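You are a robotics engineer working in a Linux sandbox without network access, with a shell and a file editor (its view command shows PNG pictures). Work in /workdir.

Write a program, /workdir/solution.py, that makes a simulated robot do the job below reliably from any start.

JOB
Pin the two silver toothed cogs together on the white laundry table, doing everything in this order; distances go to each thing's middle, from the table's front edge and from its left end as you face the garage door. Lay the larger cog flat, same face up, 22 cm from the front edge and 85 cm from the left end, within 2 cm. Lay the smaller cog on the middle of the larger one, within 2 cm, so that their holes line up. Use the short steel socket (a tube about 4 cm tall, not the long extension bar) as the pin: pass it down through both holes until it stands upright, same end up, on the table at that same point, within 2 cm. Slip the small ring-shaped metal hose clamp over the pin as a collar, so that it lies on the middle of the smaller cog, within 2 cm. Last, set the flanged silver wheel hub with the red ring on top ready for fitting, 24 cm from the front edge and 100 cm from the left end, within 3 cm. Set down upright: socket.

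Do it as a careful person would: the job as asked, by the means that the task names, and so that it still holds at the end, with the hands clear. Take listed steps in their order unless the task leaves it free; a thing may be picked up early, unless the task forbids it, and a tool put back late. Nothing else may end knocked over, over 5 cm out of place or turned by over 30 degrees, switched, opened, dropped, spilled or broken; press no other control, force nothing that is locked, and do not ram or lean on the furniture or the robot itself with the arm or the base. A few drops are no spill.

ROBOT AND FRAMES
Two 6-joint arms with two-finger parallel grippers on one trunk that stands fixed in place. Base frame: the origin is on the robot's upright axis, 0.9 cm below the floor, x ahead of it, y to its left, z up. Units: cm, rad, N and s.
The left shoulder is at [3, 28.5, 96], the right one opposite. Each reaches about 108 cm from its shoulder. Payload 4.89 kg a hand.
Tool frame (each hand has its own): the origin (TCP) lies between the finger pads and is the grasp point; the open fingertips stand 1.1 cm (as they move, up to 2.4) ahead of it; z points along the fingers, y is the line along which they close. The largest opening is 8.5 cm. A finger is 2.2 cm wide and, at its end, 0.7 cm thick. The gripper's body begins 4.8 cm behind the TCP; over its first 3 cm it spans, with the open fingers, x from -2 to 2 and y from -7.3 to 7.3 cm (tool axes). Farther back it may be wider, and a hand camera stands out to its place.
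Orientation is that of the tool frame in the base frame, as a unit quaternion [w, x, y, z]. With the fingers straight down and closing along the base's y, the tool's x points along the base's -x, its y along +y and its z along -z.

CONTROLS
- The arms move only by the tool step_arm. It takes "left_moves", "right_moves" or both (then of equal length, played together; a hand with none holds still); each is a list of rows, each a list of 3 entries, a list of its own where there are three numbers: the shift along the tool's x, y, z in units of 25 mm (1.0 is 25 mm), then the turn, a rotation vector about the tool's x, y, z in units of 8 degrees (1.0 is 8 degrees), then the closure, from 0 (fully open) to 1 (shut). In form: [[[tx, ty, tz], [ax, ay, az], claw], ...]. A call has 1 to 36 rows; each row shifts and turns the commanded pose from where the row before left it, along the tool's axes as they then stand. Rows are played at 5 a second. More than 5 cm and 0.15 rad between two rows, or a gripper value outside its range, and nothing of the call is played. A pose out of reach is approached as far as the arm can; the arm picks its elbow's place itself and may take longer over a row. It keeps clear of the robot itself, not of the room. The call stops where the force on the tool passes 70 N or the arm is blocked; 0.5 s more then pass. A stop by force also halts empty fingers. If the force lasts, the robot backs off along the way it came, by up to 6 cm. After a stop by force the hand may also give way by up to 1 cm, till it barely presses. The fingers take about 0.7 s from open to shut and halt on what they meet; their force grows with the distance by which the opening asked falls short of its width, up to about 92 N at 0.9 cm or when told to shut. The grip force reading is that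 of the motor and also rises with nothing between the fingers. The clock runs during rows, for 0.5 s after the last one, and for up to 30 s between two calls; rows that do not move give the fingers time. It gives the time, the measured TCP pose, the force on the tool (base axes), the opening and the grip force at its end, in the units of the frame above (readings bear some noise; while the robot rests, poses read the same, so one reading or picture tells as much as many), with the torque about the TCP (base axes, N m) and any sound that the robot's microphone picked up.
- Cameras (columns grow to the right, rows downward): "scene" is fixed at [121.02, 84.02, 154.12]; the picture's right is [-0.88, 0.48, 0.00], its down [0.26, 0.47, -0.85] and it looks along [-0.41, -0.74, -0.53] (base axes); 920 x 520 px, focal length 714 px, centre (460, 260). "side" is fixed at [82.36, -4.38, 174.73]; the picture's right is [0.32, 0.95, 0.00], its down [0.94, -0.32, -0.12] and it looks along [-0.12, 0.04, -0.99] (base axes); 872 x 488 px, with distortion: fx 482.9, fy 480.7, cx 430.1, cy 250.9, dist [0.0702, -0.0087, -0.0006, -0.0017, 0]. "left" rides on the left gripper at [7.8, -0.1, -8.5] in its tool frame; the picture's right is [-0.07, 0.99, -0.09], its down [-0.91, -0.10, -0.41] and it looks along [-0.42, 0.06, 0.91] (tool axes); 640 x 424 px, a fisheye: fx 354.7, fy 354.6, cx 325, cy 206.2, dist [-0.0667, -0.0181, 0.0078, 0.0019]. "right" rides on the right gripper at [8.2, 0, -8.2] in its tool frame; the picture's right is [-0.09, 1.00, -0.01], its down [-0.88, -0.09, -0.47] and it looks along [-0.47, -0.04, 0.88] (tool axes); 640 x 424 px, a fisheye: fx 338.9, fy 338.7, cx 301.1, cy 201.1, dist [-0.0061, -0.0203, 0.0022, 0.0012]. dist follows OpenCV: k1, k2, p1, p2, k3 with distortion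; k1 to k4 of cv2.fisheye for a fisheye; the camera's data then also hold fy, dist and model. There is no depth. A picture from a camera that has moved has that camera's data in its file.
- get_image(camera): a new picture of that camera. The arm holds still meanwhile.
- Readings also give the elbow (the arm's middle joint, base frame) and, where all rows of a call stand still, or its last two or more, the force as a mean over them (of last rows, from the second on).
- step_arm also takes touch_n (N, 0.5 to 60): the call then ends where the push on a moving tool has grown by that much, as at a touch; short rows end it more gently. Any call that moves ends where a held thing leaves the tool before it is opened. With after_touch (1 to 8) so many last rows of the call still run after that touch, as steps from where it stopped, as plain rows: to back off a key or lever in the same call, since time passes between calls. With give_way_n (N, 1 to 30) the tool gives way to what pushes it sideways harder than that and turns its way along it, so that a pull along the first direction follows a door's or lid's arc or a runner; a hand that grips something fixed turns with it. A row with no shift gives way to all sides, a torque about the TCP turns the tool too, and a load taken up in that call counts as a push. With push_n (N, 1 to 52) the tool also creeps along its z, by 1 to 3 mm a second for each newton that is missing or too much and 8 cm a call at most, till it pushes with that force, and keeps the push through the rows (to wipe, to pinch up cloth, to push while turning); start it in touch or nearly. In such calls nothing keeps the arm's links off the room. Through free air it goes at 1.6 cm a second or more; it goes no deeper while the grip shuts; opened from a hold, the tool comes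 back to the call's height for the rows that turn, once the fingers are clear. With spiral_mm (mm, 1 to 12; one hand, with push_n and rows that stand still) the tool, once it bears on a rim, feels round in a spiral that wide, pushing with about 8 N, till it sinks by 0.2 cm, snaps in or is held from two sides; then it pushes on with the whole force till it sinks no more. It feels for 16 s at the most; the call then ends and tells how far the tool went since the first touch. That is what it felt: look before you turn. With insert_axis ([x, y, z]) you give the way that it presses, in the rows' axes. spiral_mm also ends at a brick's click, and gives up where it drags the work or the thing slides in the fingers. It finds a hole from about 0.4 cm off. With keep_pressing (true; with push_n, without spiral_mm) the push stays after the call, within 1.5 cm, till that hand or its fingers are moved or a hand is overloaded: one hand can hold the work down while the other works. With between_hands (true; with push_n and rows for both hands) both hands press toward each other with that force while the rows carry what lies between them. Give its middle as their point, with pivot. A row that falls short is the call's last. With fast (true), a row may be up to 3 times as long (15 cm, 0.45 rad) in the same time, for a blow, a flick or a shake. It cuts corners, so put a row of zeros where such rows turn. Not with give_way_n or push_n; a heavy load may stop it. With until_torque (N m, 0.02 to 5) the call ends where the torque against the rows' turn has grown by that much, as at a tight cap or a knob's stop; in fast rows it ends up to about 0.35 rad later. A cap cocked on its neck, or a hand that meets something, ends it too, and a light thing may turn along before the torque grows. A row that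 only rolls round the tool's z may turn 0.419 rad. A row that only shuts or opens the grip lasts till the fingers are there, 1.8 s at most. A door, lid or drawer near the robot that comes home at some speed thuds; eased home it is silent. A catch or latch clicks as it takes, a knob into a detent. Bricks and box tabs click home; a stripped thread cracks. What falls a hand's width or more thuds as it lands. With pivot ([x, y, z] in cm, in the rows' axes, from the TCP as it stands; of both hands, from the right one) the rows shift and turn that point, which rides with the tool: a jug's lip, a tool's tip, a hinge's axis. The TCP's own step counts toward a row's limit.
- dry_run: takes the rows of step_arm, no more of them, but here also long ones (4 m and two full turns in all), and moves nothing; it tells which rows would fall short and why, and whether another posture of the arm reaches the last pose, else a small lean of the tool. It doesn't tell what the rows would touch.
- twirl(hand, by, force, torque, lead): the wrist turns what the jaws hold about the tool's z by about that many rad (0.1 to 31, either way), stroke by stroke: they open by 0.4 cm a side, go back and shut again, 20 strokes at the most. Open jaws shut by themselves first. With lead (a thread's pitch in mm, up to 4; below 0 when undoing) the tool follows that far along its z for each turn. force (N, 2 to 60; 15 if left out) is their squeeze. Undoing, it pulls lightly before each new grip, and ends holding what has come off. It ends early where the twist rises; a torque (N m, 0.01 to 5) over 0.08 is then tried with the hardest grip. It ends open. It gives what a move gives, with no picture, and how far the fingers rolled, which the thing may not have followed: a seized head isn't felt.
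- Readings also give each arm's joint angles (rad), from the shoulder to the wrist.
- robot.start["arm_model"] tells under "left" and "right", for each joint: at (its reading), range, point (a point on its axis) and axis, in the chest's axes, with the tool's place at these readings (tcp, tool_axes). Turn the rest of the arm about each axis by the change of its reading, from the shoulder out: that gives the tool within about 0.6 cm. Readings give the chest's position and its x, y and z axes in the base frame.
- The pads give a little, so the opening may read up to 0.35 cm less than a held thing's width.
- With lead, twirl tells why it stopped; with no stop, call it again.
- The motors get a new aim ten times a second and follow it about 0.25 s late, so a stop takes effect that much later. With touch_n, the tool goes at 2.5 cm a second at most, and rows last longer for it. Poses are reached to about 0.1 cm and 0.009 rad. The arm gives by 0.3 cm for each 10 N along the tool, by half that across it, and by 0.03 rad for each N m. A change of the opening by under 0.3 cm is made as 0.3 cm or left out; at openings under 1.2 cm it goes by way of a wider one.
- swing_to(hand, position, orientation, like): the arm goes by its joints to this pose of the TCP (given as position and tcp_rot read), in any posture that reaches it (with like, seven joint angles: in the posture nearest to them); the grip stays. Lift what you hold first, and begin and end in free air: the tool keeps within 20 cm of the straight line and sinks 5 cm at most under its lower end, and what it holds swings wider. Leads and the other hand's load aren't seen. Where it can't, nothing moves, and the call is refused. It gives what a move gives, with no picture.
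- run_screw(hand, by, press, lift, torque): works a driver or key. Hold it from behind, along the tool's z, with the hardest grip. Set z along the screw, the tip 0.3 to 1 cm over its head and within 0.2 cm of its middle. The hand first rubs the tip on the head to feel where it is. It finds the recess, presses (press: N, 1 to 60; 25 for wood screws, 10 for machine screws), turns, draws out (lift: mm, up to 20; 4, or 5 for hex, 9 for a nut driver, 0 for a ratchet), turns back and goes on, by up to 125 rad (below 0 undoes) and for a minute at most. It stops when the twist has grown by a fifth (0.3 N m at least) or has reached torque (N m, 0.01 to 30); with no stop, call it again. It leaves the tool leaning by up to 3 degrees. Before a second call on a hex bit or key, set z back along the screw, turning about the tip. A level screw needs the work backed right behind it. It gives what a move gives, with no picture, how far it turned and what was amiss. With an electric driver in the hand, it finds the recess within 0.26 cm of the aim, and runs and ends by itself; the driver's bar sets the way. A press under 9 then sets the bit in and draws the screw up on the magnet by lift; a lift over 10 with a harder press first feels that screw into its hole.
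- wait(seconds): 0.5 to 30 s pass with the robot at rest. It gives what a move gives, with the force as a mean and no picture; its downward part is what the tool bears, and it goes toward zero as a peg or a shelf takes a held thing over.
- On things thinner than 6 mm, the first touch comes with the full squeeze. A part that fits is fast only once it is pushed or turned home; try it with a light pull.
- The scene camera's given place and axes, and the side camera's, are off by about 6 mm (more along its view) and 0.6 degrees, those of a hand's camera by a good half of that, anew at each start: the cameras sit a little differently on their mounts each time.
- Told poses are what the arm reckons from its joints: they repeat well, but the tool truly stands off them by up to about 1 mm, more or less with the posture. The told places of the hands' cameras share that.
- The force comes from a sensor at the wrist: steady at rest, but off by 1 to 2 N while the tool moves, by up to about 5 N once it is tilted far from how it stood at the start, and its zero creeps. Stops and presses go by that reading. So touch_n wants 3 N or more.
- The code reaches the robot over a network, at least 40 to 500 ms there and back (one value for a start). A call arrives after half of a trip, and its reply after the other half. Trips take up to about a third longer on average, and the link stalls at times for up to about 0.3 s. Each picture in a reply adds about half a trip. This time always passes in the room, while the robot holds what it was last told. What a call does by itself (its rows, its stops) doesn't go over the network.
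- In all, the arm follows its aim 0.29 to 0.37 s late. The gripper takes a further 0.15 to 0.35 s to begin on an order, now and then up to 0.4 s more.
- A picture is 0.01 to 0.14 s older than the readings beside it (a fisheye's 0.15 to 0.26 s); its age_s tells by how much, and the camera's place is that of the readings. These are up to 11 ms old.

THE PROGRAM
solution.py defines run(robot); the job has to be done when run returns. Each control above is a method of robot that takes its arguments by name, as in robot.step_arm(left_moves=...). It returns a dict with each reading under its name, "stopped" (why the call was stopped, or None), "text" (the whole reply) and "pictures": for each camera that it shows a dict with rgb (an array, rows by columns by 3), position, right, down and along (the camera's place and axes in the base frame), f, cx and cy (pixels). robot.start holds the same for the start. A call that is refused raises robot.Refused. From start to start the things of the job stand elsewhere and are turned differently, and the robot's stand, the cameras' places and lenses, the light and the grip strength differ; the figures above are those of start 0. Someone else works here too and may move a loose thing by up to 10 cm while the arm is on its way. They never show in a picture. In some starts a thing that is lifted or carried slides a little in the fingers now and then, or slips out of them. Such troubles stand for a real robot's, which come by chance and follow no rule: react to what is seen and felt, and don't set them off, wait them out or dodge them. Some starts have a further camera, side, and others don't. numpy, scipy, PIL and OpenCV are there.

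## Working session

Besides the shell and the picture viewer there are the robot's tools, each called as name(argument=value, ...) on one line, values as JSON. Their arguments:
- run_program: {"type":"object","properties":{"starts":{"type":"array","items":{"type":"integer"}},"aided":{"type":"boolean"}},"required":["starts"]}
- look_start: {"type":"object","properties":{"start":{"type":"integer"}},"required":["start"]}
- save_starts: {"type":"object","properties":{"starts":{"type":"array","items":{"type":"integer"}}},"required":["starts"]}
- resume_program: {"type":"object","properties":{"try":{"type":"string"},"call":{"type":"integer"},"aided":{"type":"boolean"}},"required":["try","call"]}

Start 0 reads:
time_s: 0.0
left_position: [53.06, 17.88, 110.54]
left_tcp_rot: [-0.001, -0.001, 1.0, -0.001]
left_force: [0.0, 0.0, 0.0]
left_moment: [0.0, 0.0, 0.0]
left_grip_width: 8.53
left_finger_force: 0.1
left_joint angles: [0.216, 0.051, 0.0, 1.614, 1.663, 1.569, 0.218]
left_elbow: [7.9, 40.91, 138.39]
right_position: [60.25, -29.46, 104.28]
right_tcp_rot: [0.0, 0.0, 1.0, 0.0]
right_force: [0.0, 0.0, 0.0]
right_moment: [0.0, 0.0, 0.0]
right_grip_width: 8.53
right_finger_force: 0.1
right_joint angles: [-0.016, 0.143, 0.0, 1.674, 1.817, 1.571, -0.014]
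right_elbow: [12.11, -41.4, 138.1]
chest position: [0.01, 0.01, 96.0]
chest axes: [[1.0, -0.0002, 0.0], [0.0002, 1.0, 0.0], [0.0, 0.0, 1.0]]
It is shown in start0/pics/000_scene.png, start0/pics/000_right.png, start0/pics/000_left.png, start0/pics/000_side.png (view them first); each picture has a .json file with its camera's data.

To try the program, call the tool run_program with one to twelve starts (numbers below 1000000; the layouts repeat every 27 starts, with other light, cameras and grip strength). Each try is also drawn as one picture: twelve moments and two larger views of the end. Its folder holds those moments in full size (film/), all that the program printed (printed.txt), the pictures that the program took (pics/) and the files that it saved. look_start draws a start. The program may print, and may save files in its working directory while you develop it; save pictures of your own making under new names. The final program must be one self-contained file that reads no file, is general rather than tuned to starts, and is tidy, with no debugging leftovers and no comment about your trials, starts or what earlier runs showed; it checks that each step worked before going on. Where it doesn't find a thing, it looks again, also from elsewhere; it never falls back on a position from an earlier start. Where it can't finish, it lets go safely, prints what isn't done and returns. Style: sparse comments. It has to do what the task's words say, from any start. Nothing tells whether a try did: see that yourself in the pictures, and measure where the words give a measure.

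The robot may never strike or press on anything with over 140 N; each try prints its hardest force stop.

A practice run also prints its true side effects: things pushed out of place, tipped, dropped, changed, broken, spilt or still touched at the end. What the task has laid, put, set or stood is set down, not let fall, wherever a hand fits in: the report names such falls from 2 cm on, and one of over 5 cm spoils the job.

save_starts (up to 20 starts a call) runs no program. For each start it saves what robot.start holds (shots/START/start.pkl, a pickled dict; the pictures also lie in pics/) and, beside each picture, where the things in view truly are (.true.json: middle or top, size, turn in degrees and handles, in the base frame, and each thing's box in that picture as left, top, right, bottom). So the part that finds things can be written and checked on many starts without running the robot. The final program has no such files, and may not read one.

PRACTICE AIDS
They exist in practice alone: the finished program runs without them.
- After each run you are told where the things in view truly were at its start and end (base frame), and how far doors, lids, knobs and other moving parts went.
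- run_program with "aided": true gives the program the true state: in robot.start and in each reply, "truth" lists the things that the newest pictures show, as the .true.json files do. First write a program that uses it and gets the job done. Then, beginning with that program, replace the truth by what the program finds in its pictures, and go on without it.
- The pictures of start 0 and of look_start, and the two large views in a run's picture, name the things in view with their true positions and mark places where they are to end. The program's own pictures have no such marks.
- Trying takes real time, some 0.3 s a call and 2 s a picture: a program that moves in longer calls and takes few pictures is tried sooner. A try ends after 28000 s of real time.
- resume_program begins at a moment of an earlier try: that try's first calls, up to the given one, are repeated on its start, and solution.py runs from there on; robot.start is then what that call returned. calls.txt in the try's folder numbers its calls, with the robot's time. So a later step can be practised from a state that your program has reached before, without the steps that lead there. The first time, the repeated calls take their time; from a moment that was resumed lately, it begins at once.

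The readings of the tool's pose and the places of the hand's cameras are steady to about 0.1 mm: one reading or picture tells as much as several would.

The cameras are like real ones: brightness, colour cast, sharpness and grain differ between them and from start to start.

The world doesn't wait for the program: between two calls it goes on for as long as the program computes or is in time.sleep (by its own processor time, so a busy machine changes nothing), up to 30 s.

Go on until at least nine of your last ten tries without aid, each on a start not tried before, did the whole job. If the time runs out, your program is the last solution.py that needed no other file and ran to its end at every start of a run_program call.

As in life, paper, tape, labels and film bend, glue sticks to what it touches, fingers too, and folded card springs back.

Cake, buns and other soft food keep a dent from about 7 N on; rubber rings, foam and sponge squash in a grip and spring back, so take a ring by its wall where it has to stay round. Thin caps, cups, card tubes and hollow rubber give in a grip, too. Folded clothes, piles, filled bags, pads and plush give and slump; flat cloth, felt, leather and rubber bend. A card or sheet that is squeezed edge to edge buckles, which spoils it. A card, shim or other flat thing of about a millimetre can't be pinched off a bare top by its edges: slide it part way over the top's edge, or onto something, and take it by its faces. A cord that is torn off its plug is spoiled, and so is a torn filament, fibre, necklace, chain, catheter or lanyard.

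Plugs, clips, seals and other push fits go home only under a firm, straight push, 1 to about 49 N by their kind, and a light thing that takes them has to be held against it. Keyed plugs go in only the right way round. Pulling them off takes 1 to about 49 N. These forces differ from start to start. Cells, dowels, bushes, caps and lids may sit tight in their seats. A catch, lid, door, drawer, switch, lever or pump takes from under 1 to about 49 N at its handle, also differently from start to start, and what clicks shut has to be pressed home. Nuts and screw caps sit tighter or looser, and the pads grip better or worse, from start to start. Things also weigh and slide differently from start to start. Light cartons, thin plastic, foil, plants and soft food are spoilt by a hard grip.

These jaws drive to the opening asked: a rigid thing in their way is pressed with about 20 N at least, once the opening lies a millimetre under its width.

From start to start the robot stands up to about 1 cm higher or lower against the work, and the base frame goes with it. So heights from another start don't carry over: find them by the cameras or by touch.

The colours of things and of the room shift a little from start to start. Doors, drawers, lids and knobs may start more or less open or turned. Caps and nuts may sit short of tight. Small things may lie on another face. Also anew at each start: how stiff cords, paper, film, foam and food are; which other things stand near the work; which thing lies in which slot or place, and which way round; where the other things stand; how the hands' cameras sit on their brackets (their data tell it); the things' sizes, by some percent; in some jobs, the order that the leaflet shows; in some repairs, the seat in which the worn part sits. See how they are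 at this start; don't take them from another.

```bash
cd /workdir; ls -laR . | head -50; cat start0/pics/*.json; nproc; free -g; python3 -c "import cv2, scipy, numpy; print(cv2.__version__, scipy.__version__, numpy.__version__)"; pip list 2>/dev/null
```

```text
.:
total 16
drwxr-xr-x  4 agent agent 4096 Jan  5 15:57 .
drwxr-xr-x 22 root  root  4096 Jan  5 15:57 ..
drwxr-xr-x  2 agent agent 4096 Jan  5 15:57 pics
drwxr-xr-x  3 agent agent 4096 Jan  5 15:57 start0

./pics:
total 8
drwxr-xr-x 2 agent agent 4096 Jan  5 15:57 .
drwxr-xr-x 4 agent agent 4096 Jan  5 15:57 ..

./start0:
total 12
drwxr-xr-x 3 agent agent 4096 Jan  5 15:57 .
drwxr-xr-x 4 agent agent 4096 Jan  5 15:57 ..
drwxr-xr-x 2 agent agent 4096 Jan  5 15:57 pics

./start0/pics:
total 2068
drwxr-xr-x 2 agent agent   4096 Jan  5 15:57 .
drwxr-xr-x 3 agent agent   4096 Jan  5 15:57 ..
-rw-r--r-- 1 agent agent    271 Jan  1  1970 000_left.json
-rw-r--r-- 1 agent agent 389240 Jan  1  1970 000_left.png
-rw-r--r-- 1 agent agent    274 Jan  1  1970 000_right.json
-rw-r--r-- 1 agent agent 347446 Jan  1  1970 000_right.png
-rw-r--r-- 1 agent agent    196 Jan  1  1970 000_scene.json
-rw-r--r-- 1 agent agent 737846 Jan  1  1970 000_scene.png
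-rw-r--r-- 1 agent agent    275 Jan  1  1970 000_side.json
-rw-r--r-- 1 agent agent 608564 Jan  1  1970 000_side.png
{"position": [45.3, 17.76, 119.06], "right": [0.0627, 0.9939, 0.0901], "down": [0.9072, -0.0944, 0.4101], "along": [0.4161, 0.056, -0.9076], "f": 354.7, "cx": 325.0, "cy": 206.2, "fy": 354.6, "dist": [-0.0667, -0.0181, 0.0078, 0.0019], "model": "fisheye", "age_s": 0.198}{"position": [52.05, -29.43, 112.48], "right": [0.0942, 0.9956, 0.0076], "down": [0.8777, -0.0865, 0.4712], "along": [0.4698, -0.0377, -0.882], "f": 338.9, "cx": 301.1, "cy": 201.1, "fy": 338.7, "dist": [-0.0061, -0.0203, 0.0022, 0.0012], "model": "fisheye", "age_s": 0.179}{"position": [121.02, 84.02, 154.12], "right": [-0.8768, 0.4809, 0.0], "down": [0.2564, 0.4675, -0.846], "along": [-0.4068, -0.7417, -0.5332], "f": 714.3, "cx": 460.0, "cy": 260.0, "age_s": 0.095}{"position": [82.36, -4.38, 174.73], "right": [0.3198, 0.9475, 0.0], "down": [0.9402, -0.3174, -0.1238], "along": [-0.1173, 0.0396, -0.9923], "f": 482.9, "cx": 430.1, "cy": 250.9, "fy": 480.7, "dist": [0.0702, -0.0087, -0.0006, -0.0017, 0], "model": "radial", "age_s": 0.058}2
               total        used        free      shared  buff/cache   available
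Mem:               3           0           3           0           0           3
Swap:              0           0           0
4.12.0 1.16.1 2.3.5
```

View /workdir/start0/pics/000_scene.png

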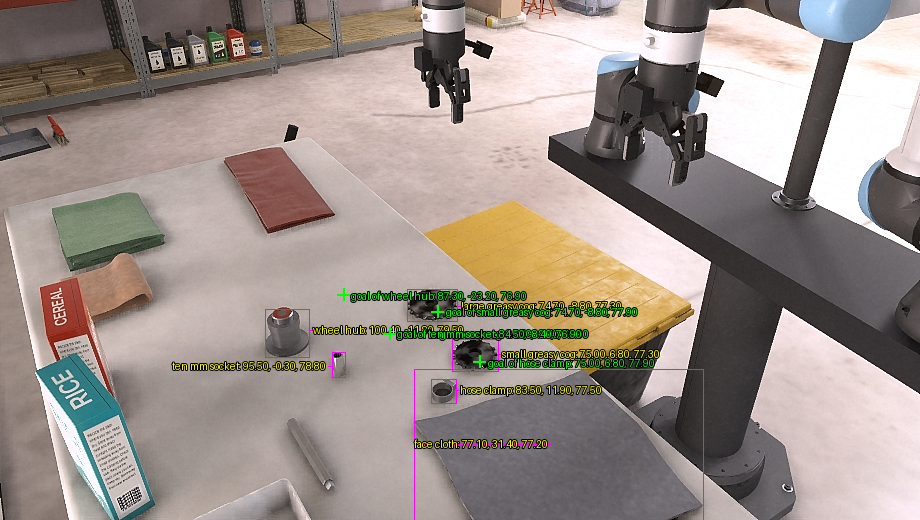

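View /workdir/start0/pics/000_side.png

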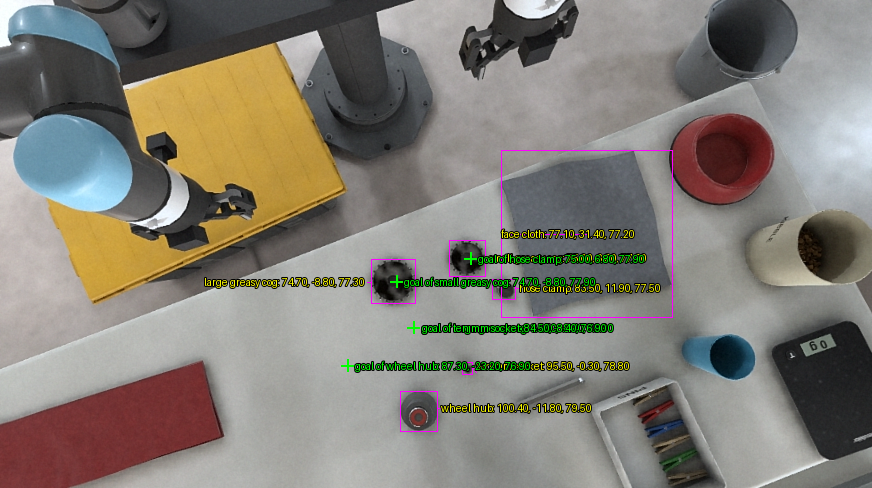

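View /workdir/start0/pics/000_left.png

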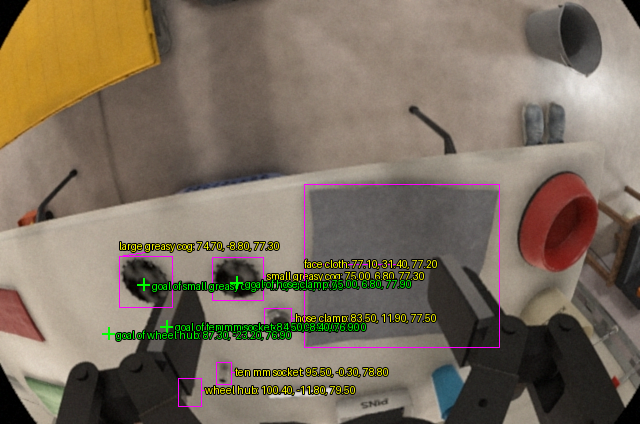

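View /workdir/start0/pics/000_right.png

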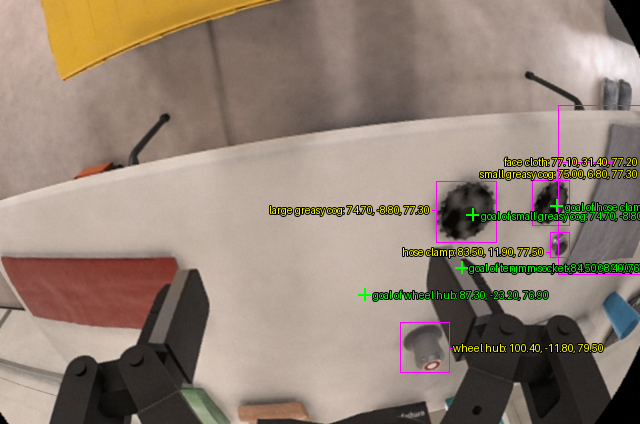

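save_starts(starts=[0,1,2,3,4,5,6,7,8,9,10,11,12,13,14,15,16,17,18,19])

```text
shots/0: start.pkl, pics/000_scene.true.json, pics/000_right.true.json, pics/000_left.true.json, pics/000_side.true.json
shots/1: start.pkl, pics/000_scene.true.json, pics/000_right.true.json, pics/000_left.true.json, pics/000_side.true.json
shots/2: start.pkl, pics/000_scene.true.json, pics/000_right.true.json, pics/000_left.true.json, pics/000_side.true.json
shots/3: start.pkl, pics/000_scene.true.json, pics/000_right.true.json, pics/000_left.true.json, pics/000_side.true.json
shots/4: start.pkl, pics/000_scene.true.json, pics/000_right.true.json, pics/000_left.true.json, pics/000_side.true.json
shots/5: start.pkl, pics/000_scene.true.json, pics/000_right.true.json, pics/000_left.true.json, pics/000_side.true.json
shots/6: start.pkl, pics/000_scene.true.json, pics/000_right.true.json, pics/000_left.true.json, pics/000_side.true.json
shots/7: start.pkl, pics/000_scene.true.json, pics/000_right.true.json, pics/000_left.true.json, pics/000_side.true.json
shots/8: start.pkl, pics/000_scene.true.json, pics/000_right.true.json, pics/000_left.true.json, pics/000_side.true.json
shots/9: start.pkl, pics/000_scene.true.json, pics/000_right.true.json, pics/000_left.true.json, pics/000_side.true.json
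shots/10: start.pkl, pics/000_scene.true.json, pics/000_right.true.json, pics/000_left.true.json, pics/000_side.true.json
shots/11: start.pkl, pics/000_scene.true.json, pics/000_right.true.json, pics/000_left.true.json, pics/000_side.true.json
shots/12: start.pkl, pics/000_scene.true.json, pics/000_right.true.json, pics/000_left.true.json, pics/000_side.true.json
shots/13: start.pkl, pics/000_scene.true.json, pics/000_right.true.json, pics/000_left.true.json, pics/000_side.true.json
shots/14: start.pkl, pics/000_scene.true.json, pics/000_right.true.json, pics/000_left.true.json, pics/000_side.true.json
shots/15: start.pkl, pics/000_scene.true.json, pics/000_right.true.json, pics/000_left.true.json, pics/000_side.true.json
shots/16: start.pkl, pics/000_scene.true.json, pics/000_right.true.json, pics/000_left.true.json, pics/000_side.true.json
shots/17: start.pkl, pics/000_scene.true.json, pics/000_right.true.json, pics/000_left.true.json, pics/000_side.true.json
shots/18: start.pkl, pics/000_scene.true.json, pics/000_right.true.json, pics/000_left.true.json, pics/000_side.true.json
shots/19: start.pkl, pics/000_scene.true.json, pics/000_right.true.json, pics/000_left.true.json, pics/000_side.true.json
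```

```bash
cd /workdir; ls shots/0/pics shots/1/pics; cat shots/0/pics/000_scene.true.json; echo; python3 -c "
import pickle
for i in range(20):
    d=pickle.load(open(f'shots/{i}/start.pkl','rb'))
    if i==0:
        for k,v in d.items():
            if k!='pictures': print(k,v)
        print({k:(v if k!='rgb' else v.shape) for k,v in d['pictures']['left'].items()})
    print(i,d['left_position'],d['right_position'],[(k,v['rgb'].shape,v['position'],v['f'],v.get('model')) for k,v in d['pictures'].items()])
"
```

```text
shots/0/pics:
000_left.json
000_left.png
000_left.true.json
000_right.json
000_right.png
000_right.true.json
000_scene.json
000_scene.png
000_scene.true.json
000_side.json
000_side.png
000_side.true.json

shots/1/pics:
000_left.json
000_left.png
000_left.true.json
000_right.json
000_right.png
000_right.true.json
000_scene.json
000_scene.png
000_scene.true.json
000_side.json
000_side.png
000_side.true.json
{"time_s": 0.0, "things": [{"name": "large greasy cog", "centre": [74.7, -8.8, 77.3], "size": [8.0, 8.0, 0.9], "yaw": -34.0, "tilt": 0, "foot_top_z": [76.9, 77.8], "box": [407, 289, 457, 321]}, {"name": "laundry table", "top": [99.4, -7.5, 76.9], "size": [164.0, 68.0], "yaw": -87.0}, {"name": "small greasy cog", "centre": [75.0, 6.8, 77.3], "size": [6.4, 6.4, 0.9], "yaw": -65.0, "tilt": 0, "foot_top_z": [76.9, 77.8], "box": [452, 339, 498, 371]}, {"name": "ten mm socket", "centre": [95.5, -0.3, 78.8], "size": [1.8, 1.7, 3.8], "yaw": -26.0, "tilt": 0, "foot_top_z": [76.9, 80.7], "box": [332, 352, 345, 377]}, {"name": "hose clamp", "centre": [83.5, 11.9, 77.5], "size": [4.1, 3.3, 1.2], "yaw": -156.0, "tilt": 0, "foot_top_z": [76.9, 78.1], "box": [431, 379, 456, 403]}, {"name": "wheel hub", "centre": [100.4, -11.8, 79.5], "size": [7.2, 7.2, 5.2], "yaw":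 -88.0, "tilt": 0, "foot_top_z": [76.9, 82.1], "box": [265, 309, 309, 357]}, {"name": "face cloth", "centre": [77.1, 31.4, 77.2], "corners": [[62.1, 18.6, 77.2], [90.3, 15.5, 77.2], [93.0, 43.5, 77.2], [64.7, 46.7, 77.2]], "top_z": 77.3, "own_corners": [[90.3, 15.5, 77.2], [93.0, 43.5, 77.2], [64.7, 46.7, 77.2], [62.1, 18.6, 77.2]], "lies_open": 1.0, "box": [414, 369, 703, 520]}]}
stopped None
text time_s: 0.0
left_position: [53.06, 17.88, 110.54]
left_tcp_rot: [-0.001, -0.001, 1.0, -0.001]
left_force: [0.0, 0.0, 0.0]
left_moment: [0.0, 0.0, 0.0]
left_grip_width: 8.53
left_finger_force: 0.1
left_joint angles: [0.216, 0.051, 0.0, 1.614, 1.663, 1.569, 0.218]
left_elbow: [7.9, 40.91, 138.39]
right_position: [60.25, -29.46, 104.28]
right_tcp_rot: [0.0, 0.0, 1.0, 0.0]
right_force: [0.0, 0.0, 0.0]
right_moment: [0.0, 0.0, 0.0]
right_grip_width: 8.53
right_finger_force: 0.1
right_joint angles: [-0.016, 0.143, 0.0, 1.674, 1.817, 1.571, -0.014]
right_elbow: [12.11, -41.4, 138.1]
chest position: [0.01, 0.01, 96.0]
chest axes: [[1.0, -0.0002, 0.0], [0.0002, 1.0, 0.0], [0.0, 0.0, 1.0]]
time_s 0.0
left_position [53.06, 17.88, 110.54]
left_tcp_rot [-0.001, -0.001, 1.0, -0.001]
left_force [0.0, 0.0, 0.0]
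left_moment [0.0, 0.0, 0.0]
left_grip_width 8.53
left_finger_force 0.1
left_joint angles [0.216, 0.051, 0.0, 1.614, 1.663, 1.569, 0.218]
left_elbow [7.9, 40.91, 138.39]
right_position [60.25, -29.46, 104.28]
right_tcp_rot [0.0, 0.0, 1.0, 0.0]
right_force [0.0, 0.0, 0.0]
right_moment [0.0, 0.0, 0.0]
right_grip_width 8.53
right_finger_force 0.1
right_joint angles [-0.016, 0.143, 0.0, 1.674, 1.817, 1.571, -0.014]
right_elbow [12.11, -41.4, 138.1]
chest position [0.01, 0.01, 96.0]
chest axes [[1.0, -0.0002, 0.0], [0.0002, 1.0, 0.0], [0.0, 0.0, 1.0]]
arm_model {'left': {'at': [0.2159, 0.05027, 0.0, 1.61443, 1.6633, 1.56853, 0.21764], 'range': [[-2.96706, 2.96706], [-1.65806, 1.95477], [0.0, 0.0], [0.03491, 2.86234], [-1.15192, 4.76475], [-2.96706, 2.96706], [-3.05433, 3.05433]], 'point': [[6.0, 42.0, 0.0], [3.04, 28.52, 0.0], [3.04, 28.52, 0.0], [7.94, 40.86, 42.45], [46.06, 32.5, 38.77], [43.34, 20.09, 38.77], [53.08, 17.93, 28.76]], 'axis': [[0.0, 0.0, -1.0], [0.2143, 0.9768, 0.0], [0.0, 0.0, 0.0], [0.2143, 0.9768, 0.0], [-0.2143, -0.9768, 0.0], [0.9768, -0.2143, -0.0015], [0.0019, 0.0019, 1.0]], 'slides': [False, False, False, False, False, False, False], 'tcp': [53.06, 17.9, 14.55], 'tool_axes': [[-1.0, -0.0017, 0.0019], [-0.0017, 1.0, -0.0019], [-0.0019, -0.0019, -1.0]]}, 'right': {'at': [-0.01501, 0.14347, 0.0, 1.67395, 1.81671, 1.57115, -0.01449], 'range': [[-2.96706, 2.96706], [-1.65806, 1.95477], [0.0, 0.0], [0.03491, 2.86234], [-1.15192, 4.76475], [-2.96706, 2.96706], [-3.05433, 3.05433]], 'point': [[6.0, -42.0, 0.0], [6.21, -28.2, 0.0], [6.21, -28.2, 0.0], [12.09, -41.39, 42.06], [50.1, -41.96, 32.49], [50.29, -29.26, 32.49], [60.28, -29.42, 22.49]], 'axis': [[0.0, 0.0, 1.0], [0.015, 0.9999, 0.0], [0.0, 0.0, 0.0], [0.015, 0.9999, 0.0], [-0.015, -0.9999, 0.0], [-0.9999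, 0.015, 0.0007], [-0.0007, -0.0003, -1.0]], 'slides': [False, False, False, False, False, False, False], 'tcp': [60.27, -29.42, 8.28], 'tool_axes': [[-1.0, 0.0006, 0.0007], [0.0006, 1.0, -0.0003], [-0.0007, -0.0003, -1.0]]}}
{'position': array([ 45.3 ,  17.76, 119.06]), 'right': array([0.0627, 0.9939, 0.0901]), 'down': array([ 0.9072, -0.0944,  0.4101]), 'along': array([ 0.4161,  0.056 , -0.9076]), 'f': 354.7, 'cx': 325.0, 'cy': 206.2, 'fy': 354.6, 'dist': array([-0.0667, -0.0181,  0.0078,  0.0019]), 'model': 'fisheye', 'age_s': 0.198, 'rgb': (424, 640, 3)}
0 [53.06, 17.88, 110.54] [60.25, -29.46, 104.28] [('scene', (520, 920, 3), array([121.02,  84.02, 154.12]), 714.3, None), ('right', (424, 640, 3), array([ 52.05, -29.43, 112.48]), 338.9, 'fisheye'), ('left', (424, 640, 3), array([ 45.3 ,  17.76, 119.06]), 354.7, 'fisheye'), ('side', (488, 872, 3), array([ 82.36,  -4.38, 174.73]), 482.9, 'radial')]
1 [55.81, 4.9, 103.84] [45.07, -40.15, 103.09] [('scene', (520, 920, 3), array([121.59, -99.13, 163.55]), 714.3, None), ('right', (424, 640, 3), array([ 36.61, -40.52, 111.71]), 350.2, 'fisheye'), ('left', (424, 640, 3), array([ 47.77,   5.33, 111.87]), 364.7, 'fisheye'), ('side', (488, 872, 3), array([ 82.34, -21.32, 175.46]), 469.1, 'radial')]
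2 [59.48, 12.76, 98.93] [49.17, -39.32, 99.83] [('scene', (520, 920, 3), array([ 89.6 , -68.35, 144.16]), 706.8, None), ('right', (424, 640, 3), array([ 40.7 , -39.38, 108.02]), 353.7, 'fisheye'), ('left', (424, 640, 3), array([ 51.26,  13.17, 107.57]), 361.1, 'fisheye'), ('side', (488, 872, 3), array([ 78.9 ,  -5.86, 169.41]), 531.4, 'radial')]
3 [66.76, 16.2, 101.53] [59.17, -54.72, 100.32] [('scene', (520, 920, 3), array([128.02,   4.99, 154.96]), 579.3, None), ('right', (424, 640, 3), array([ 50.62, -54.95, 108.73]), 344.7, 'fisheye'), ('left', (424, 640, 3), array([ 58.9 ,  16.38, 109.49]), 340.2, 'fisheye'), ('side', (488, 872, 3), array([ 44.9 , -19.78, 171.72]), 448.8, 'radial')]
4 [55.99, 2.44, 108.49] [51.58, -48.64, 100.09] [('scene', (520, 920, 3), array([105.09,  22.2 , 148.3 ]), 702.9, None), ('right', (424, 640, 3), array([ 44.1 , -48.  , 108.26]), 346.8, 'fisheye'), ('left', (424, 640, 3), array([ 47.51,   2.73, 116.95]), 345.1, 'fisheye'), ('side', (488, 872, 3), array([ 82.61, -29.32, 170.36]), 387.1, 'radial')]
5 [52.11, 20.72, 103.79] [59.37, -36.51, 98.36] [('scene', (520, 920, 3), array([112.26, -38.32, 158.12]), 539.0, None), ('right', (424, 640, 3), array([ 51.71, -36.83, 106.89]), 363.8, 'fisheye'), ('left', (424, 640, 3), array([ 43.72,  20.68, 112.37]), 354.2, 'fisheye'), ('side', (488, 872, 3), array([ 45.17,   5.59, 167.19]), 648.7, 'radial')]
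6 [43.51, 56.27, 108.42] [38.08, 7.45, 109.26] [('scene', (520, 920, 3), array([117.45,  -3.05, 138.69]), 695.5, None), ('right', (424, 640, 3), array([ 30.05,   7.48, 117.48]), 342.5, 'fisheye'), ('left', (424, 640, 3), array([ 34.92,  56.1 , 116.98]), 357.8, 'fisheye'), ('side', (488, 872, 3), array([ 35.07,  39.72, 181.27]), 457.1, 'radial')]
7 [55.74, 6.15, 102.39] [50.28, -36.04, 106.64] [('scene', (520, 920, 3), array([133.64, -29.23, 153.71]), 546.7, None), ('right', (424, 640, 3), array([ 42.01, -35.99, 115.16]), 381.8, 'fisheye'), ('left', (424, 640, 3), array([ 48.08,   6.39, 110.69]), 370.7, 'fisheye'), ('side', (488, 872, 3), array([ 44.84, -29.38, 172.94]), 498.6, 'radial')]
8 [38.84, 54.19, 101.55] [56.03, 0.13, 101.78] [('scene', (520, 920, 3), array([123.04,  89.99, 139.54]), 639.7, None), ('right', (424, 640, 3), array([ 4.7710e+01, -2.0000e-02,  1.0979e+02]), 387.0, 'fisheye'), ('left', (424, 640, 3), array([ 31.18,  54.51, 109.97]), 356.3, 'fisheye'), ('side', (488, 872, 3), array([ 83.92,  35.21, 179.27]), 653.1, 'radial')]
9 [59.06, 15.75, 103.16] [52.44, -30.13, 101.06] [('scene', (520, 920, 3), array([109.04,  26.  , 154.49]), 625.1, None), ('right', (424, 640, 3), array([ 43.8 , -30.11, 109.67]), 341.4, 'fisheye'), ('left', (424, 640, 3), array([ 50.84,  16.1 , 111.39]), 361.4, 'fisheye'), ('side', (488, 872, 3), array([ 67.62, -14.92, 172.39]), 651.1, 'radial')]
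10 [54.2, 14.47, 103.1] [57.29, -32.92, 100.43] [('scene', (520, 920, 3), array([121.96, -54.93, 151.32]), 508.8, None), ('right', (424, 640, 3), array([ 49.33, -32.31, 108.76]), 360.5, 'fisheye'), ('left', (424, 640, 3), array([ 45.99,  14.92, 111.15]), 347.3, 'fisheye'), ('side', (488, 872, 3), array([ 90.79,  -8.34, 179.09]), 557.5, 'radial')]
11 [53.12, 17.83, 109.44] [64.58, -34.09, 103.39] [('scene', (520, 920, 3), array([124.57,  11.28, 156.43]), 606.1, None), ('right', (424, 640, 3), array([ 56.05, -34.22, 111.85]), 357.2, 'fisheye'), ('left', (424, 640, 3), array([ 45.23,  17.82, 117.91]), 378.1, 'fisheye'), ('side', (488, 872, 3), array([ 69.  , -24.15, 172.45]), 486.3, 'radial')]
12 [58.6, 15.49, 107.18] [52.85, -38.74, 107.61] [('scene', (520, 920, 3), array([122.33, -24.43, 151.34]), 535.2, None), ('right', (424, 640, 3), array([ 44.25, -38.98, 116.2 ]), 359.1, 'fisheye'), ('left', (424, 640, 3), array([ 50.63,  15.44, 115.56]), 348.1, 'fisheye'), ('side', (488, 872, 3), array([ 77.41,  17.73, 167.11]), 594.9, 'radial')]
13 [64.22, 19.36, 105.67] [63.45, -40.57, 107.78] [('scene', (520, 920, 3), array([125.11,  -5.31, 153.63]), 632.8, None), ('right', (424, 640, 3), array([ 55.33, -40.48, 115.87]), 349.8, 'fisheye'), ('left', (424, 640, 3), array([ 55.72,  19.4 , 113.7 ]), 368.9, 'fisheye'), ('side', (488, 872, 3), array([ 57.21, -28.97, 168.32]), 604.3, 'radial')]
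14 [54.78, 11.89, 108.69] [59.33, -45.11, 103.08] [('scene', (520, 920, 3), array([ 94.82, -59.75, 160.72]), 571.6, None), ('right', (424, 640, 3), array([ 50.95, -45.15, 111.19]), 349.3, 'fisheye'), ('left', (424, 640, 3), array([ 46.61,  11.48, 117.3 ]), 361.7, 'fisheye'), ('side', (488, 872, 3), array([ 93.68, -12.28, 208.95]), 670.8, 'radial')]
15 [58.51, 13.74, 100.01] [60.76, -37.47, 104.42] [('scene', (520, 920, 3), array([135.92,   3.84, 133.97]), 714.3, None), ('right', (424, 640, 3), array([ 52.12, -37.4 , 112.97]), 378.8, 'fisheye'), ('left', (424, 640, 3), array([ 50.69,  13.18, 108.54]), 372.2, 'fisheye'), ('side', (488, 872, 3), array([ 61.07,  -0.53, 173.26]), 535.0, 'radial')]
16 [46.78, -7.99, 104.51] [16.12, -80.13, 99.79] [('scene', (520, 920, 3), array([105.04, -36.86, 170.04]), 697.4, None), ('right', (424, 640, 3), array([  8.08, -80.18, 107.91]), 339.3, 'fisheye'), ('left', (424, 640, 3), array([ 38.88,  -8.33, 113.07]), 354.0, 'fisheye'), ('side', (488, 872, 3), array([ 45.63, -29.83, 185.96]), 664.2, 'radial')]
17 [55.52, 7.91, 108.81] [51.97, -40.58, 99.95] [('scene', (520, 920, 3), array([127.62, -18.6 , 154.35]), 575.5, None), ('right', (424, 640, 3), array([ 44.28, -40.63, 108.14]), 364.0, 'fisheye'), ('left', (424, 640, 3), array([ 48.02,   7.29, 116.83]), 362.0, 'fisheye'), ('side', (488, 872, 3), array([ 92.25, -16.96, 208.94]), 657.6, 'radial')]
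18 [61.61, 10.85, 103.27] [65.5, -45.37, 105.35] [('scene', (520, 920, 3), array([126.59,  -9.41, 162.35]), 611.7, None), ('right', (424, 640, 3), array([ 57.44, -45.47, 113.89]), 364.4, 'fisheye'), ('left', (424, 640, 3), array([ 53.88,  10.63, 111.81]), 362.2, 'fisheye'), ('side', (488, 872, 3), array([ 54.77,   8.44, 172.49]), 592.2, 'radial')]
19 [53.02, 18.21, 106.76] [64.97, -42.32, 105.87] [('scene', (520, 920, 3), array([113.73,  29.17, 151.6 ]), 614.6, None), ('right', (424, 640, 3), array([ 56.88, -42.  , 113.93]), 365.4, 'fisheye'), ('left', (424, 640, 3), array([ 44.92,  17.63, 115.18]), 366.4, 'fisheye'), ('side', (488, 872, 3), array([ 64.4 , -14.6 , 176.69]), 553.1, 'radial')]
```

save_starts(starts=[20,21,22,23,24,25,26,27,28,29,30,31,32,33,34,35,43,54,81,108])

```text
shots/20: start.pkl, pics/000_scene.true.json, pics/000_right.true.json, pics/000_left.true.json, pics/000_side.true.json
shots/21: start.pkl, pics/000_scene.true.json, pics/000_right.true.json, pics/000_left.true.json, pics/000_side.true.json
shots/22: start.pkl, pics/000_scene.true.json, pics/000_right.true.json, pics/000_left.true.json, pics/000_side.true.json
shots/23: start.pkl, pics/000_scene.true.json, pics/000_right.true.json, pics/000_left.true.json, pics/000_side.true.json
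shots/24: start.pkl, pics/000_scene.true.json, pics/000_right.true.json, pics/000_left.true.json, pics/000_side.true.json
shots/25: start.pkl, pics/000_scene.true.json, pics/000_right.true.json, pics/000_left.true.json, pics/000_side.true.json
shots/26: start.pkl, pics/000_scene.true.json, pics/000_right.true.json, pics/000_left.true.json, pics/000_side.true.json
shots/27: start.pkl, pics/000_scene.true.json, pics/000_right.true.json, pics/000_left.true.json, pics/000_side.true.json
shots/28: start.pkl, pics/000_scene.true.json, pics/000_right.true.json, pics/000_left.true.json, pics/000_side.true.json
shots/29: start.pkl, pics/000_scene.true.json, pics/000_right.true.json, pics/000_left.true.json, pics/000_side.true.json
shots/30: start.pkl, pics/000_scene.true.json, pics/000_right.true.json, pics/000_left.true.json, pics/000_side.true.json
shots/31: start.pkl, pics/000_scene.true.json, pics/000_right.true.json, pics/000_left.true.json, pics/000_side.true.json
shots/32: start.pkl, pics/000_scene.true.json, pics/000_right.true.json, pics/000_left.true.json, pics/000_side.true.json
shots/33: start.pkl, pics/000_scene.true.json, pics/000_right.true.json, pics/000_left.true.json, pics/000_side.true.json
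shots/34: start.pkl, pics/000_scene.true.json, pics/000_right.true.json, pics/000_left.true.json, pics/000_side.true.json
shots/35: start.pkl, pics/000_scene.true.json, pics/000_right.true.json, pics/000_left.true.json, pics/000_side.true.json
shots/43: start.pkl, pics/000_scene.true.json, pics/000_right.true.json, pics/000_left.true.json, pics/000_side.true.json
shots/54: start.pkl, pics/000_scene.true.json, pics/000_right.true.json, pics/000_left.true.json, pics/000_side.true.json
shots/81: start.pkl, pics/000_scene.true.json, pics/000_right.true.json, pics/000_left.true.json, pics/000_side.true.json
shots/108: start.pkl, pics/000_scene.true.json, pics/000_right.true.json, pics/000_left.true.json, pics/000_side.true.json
```

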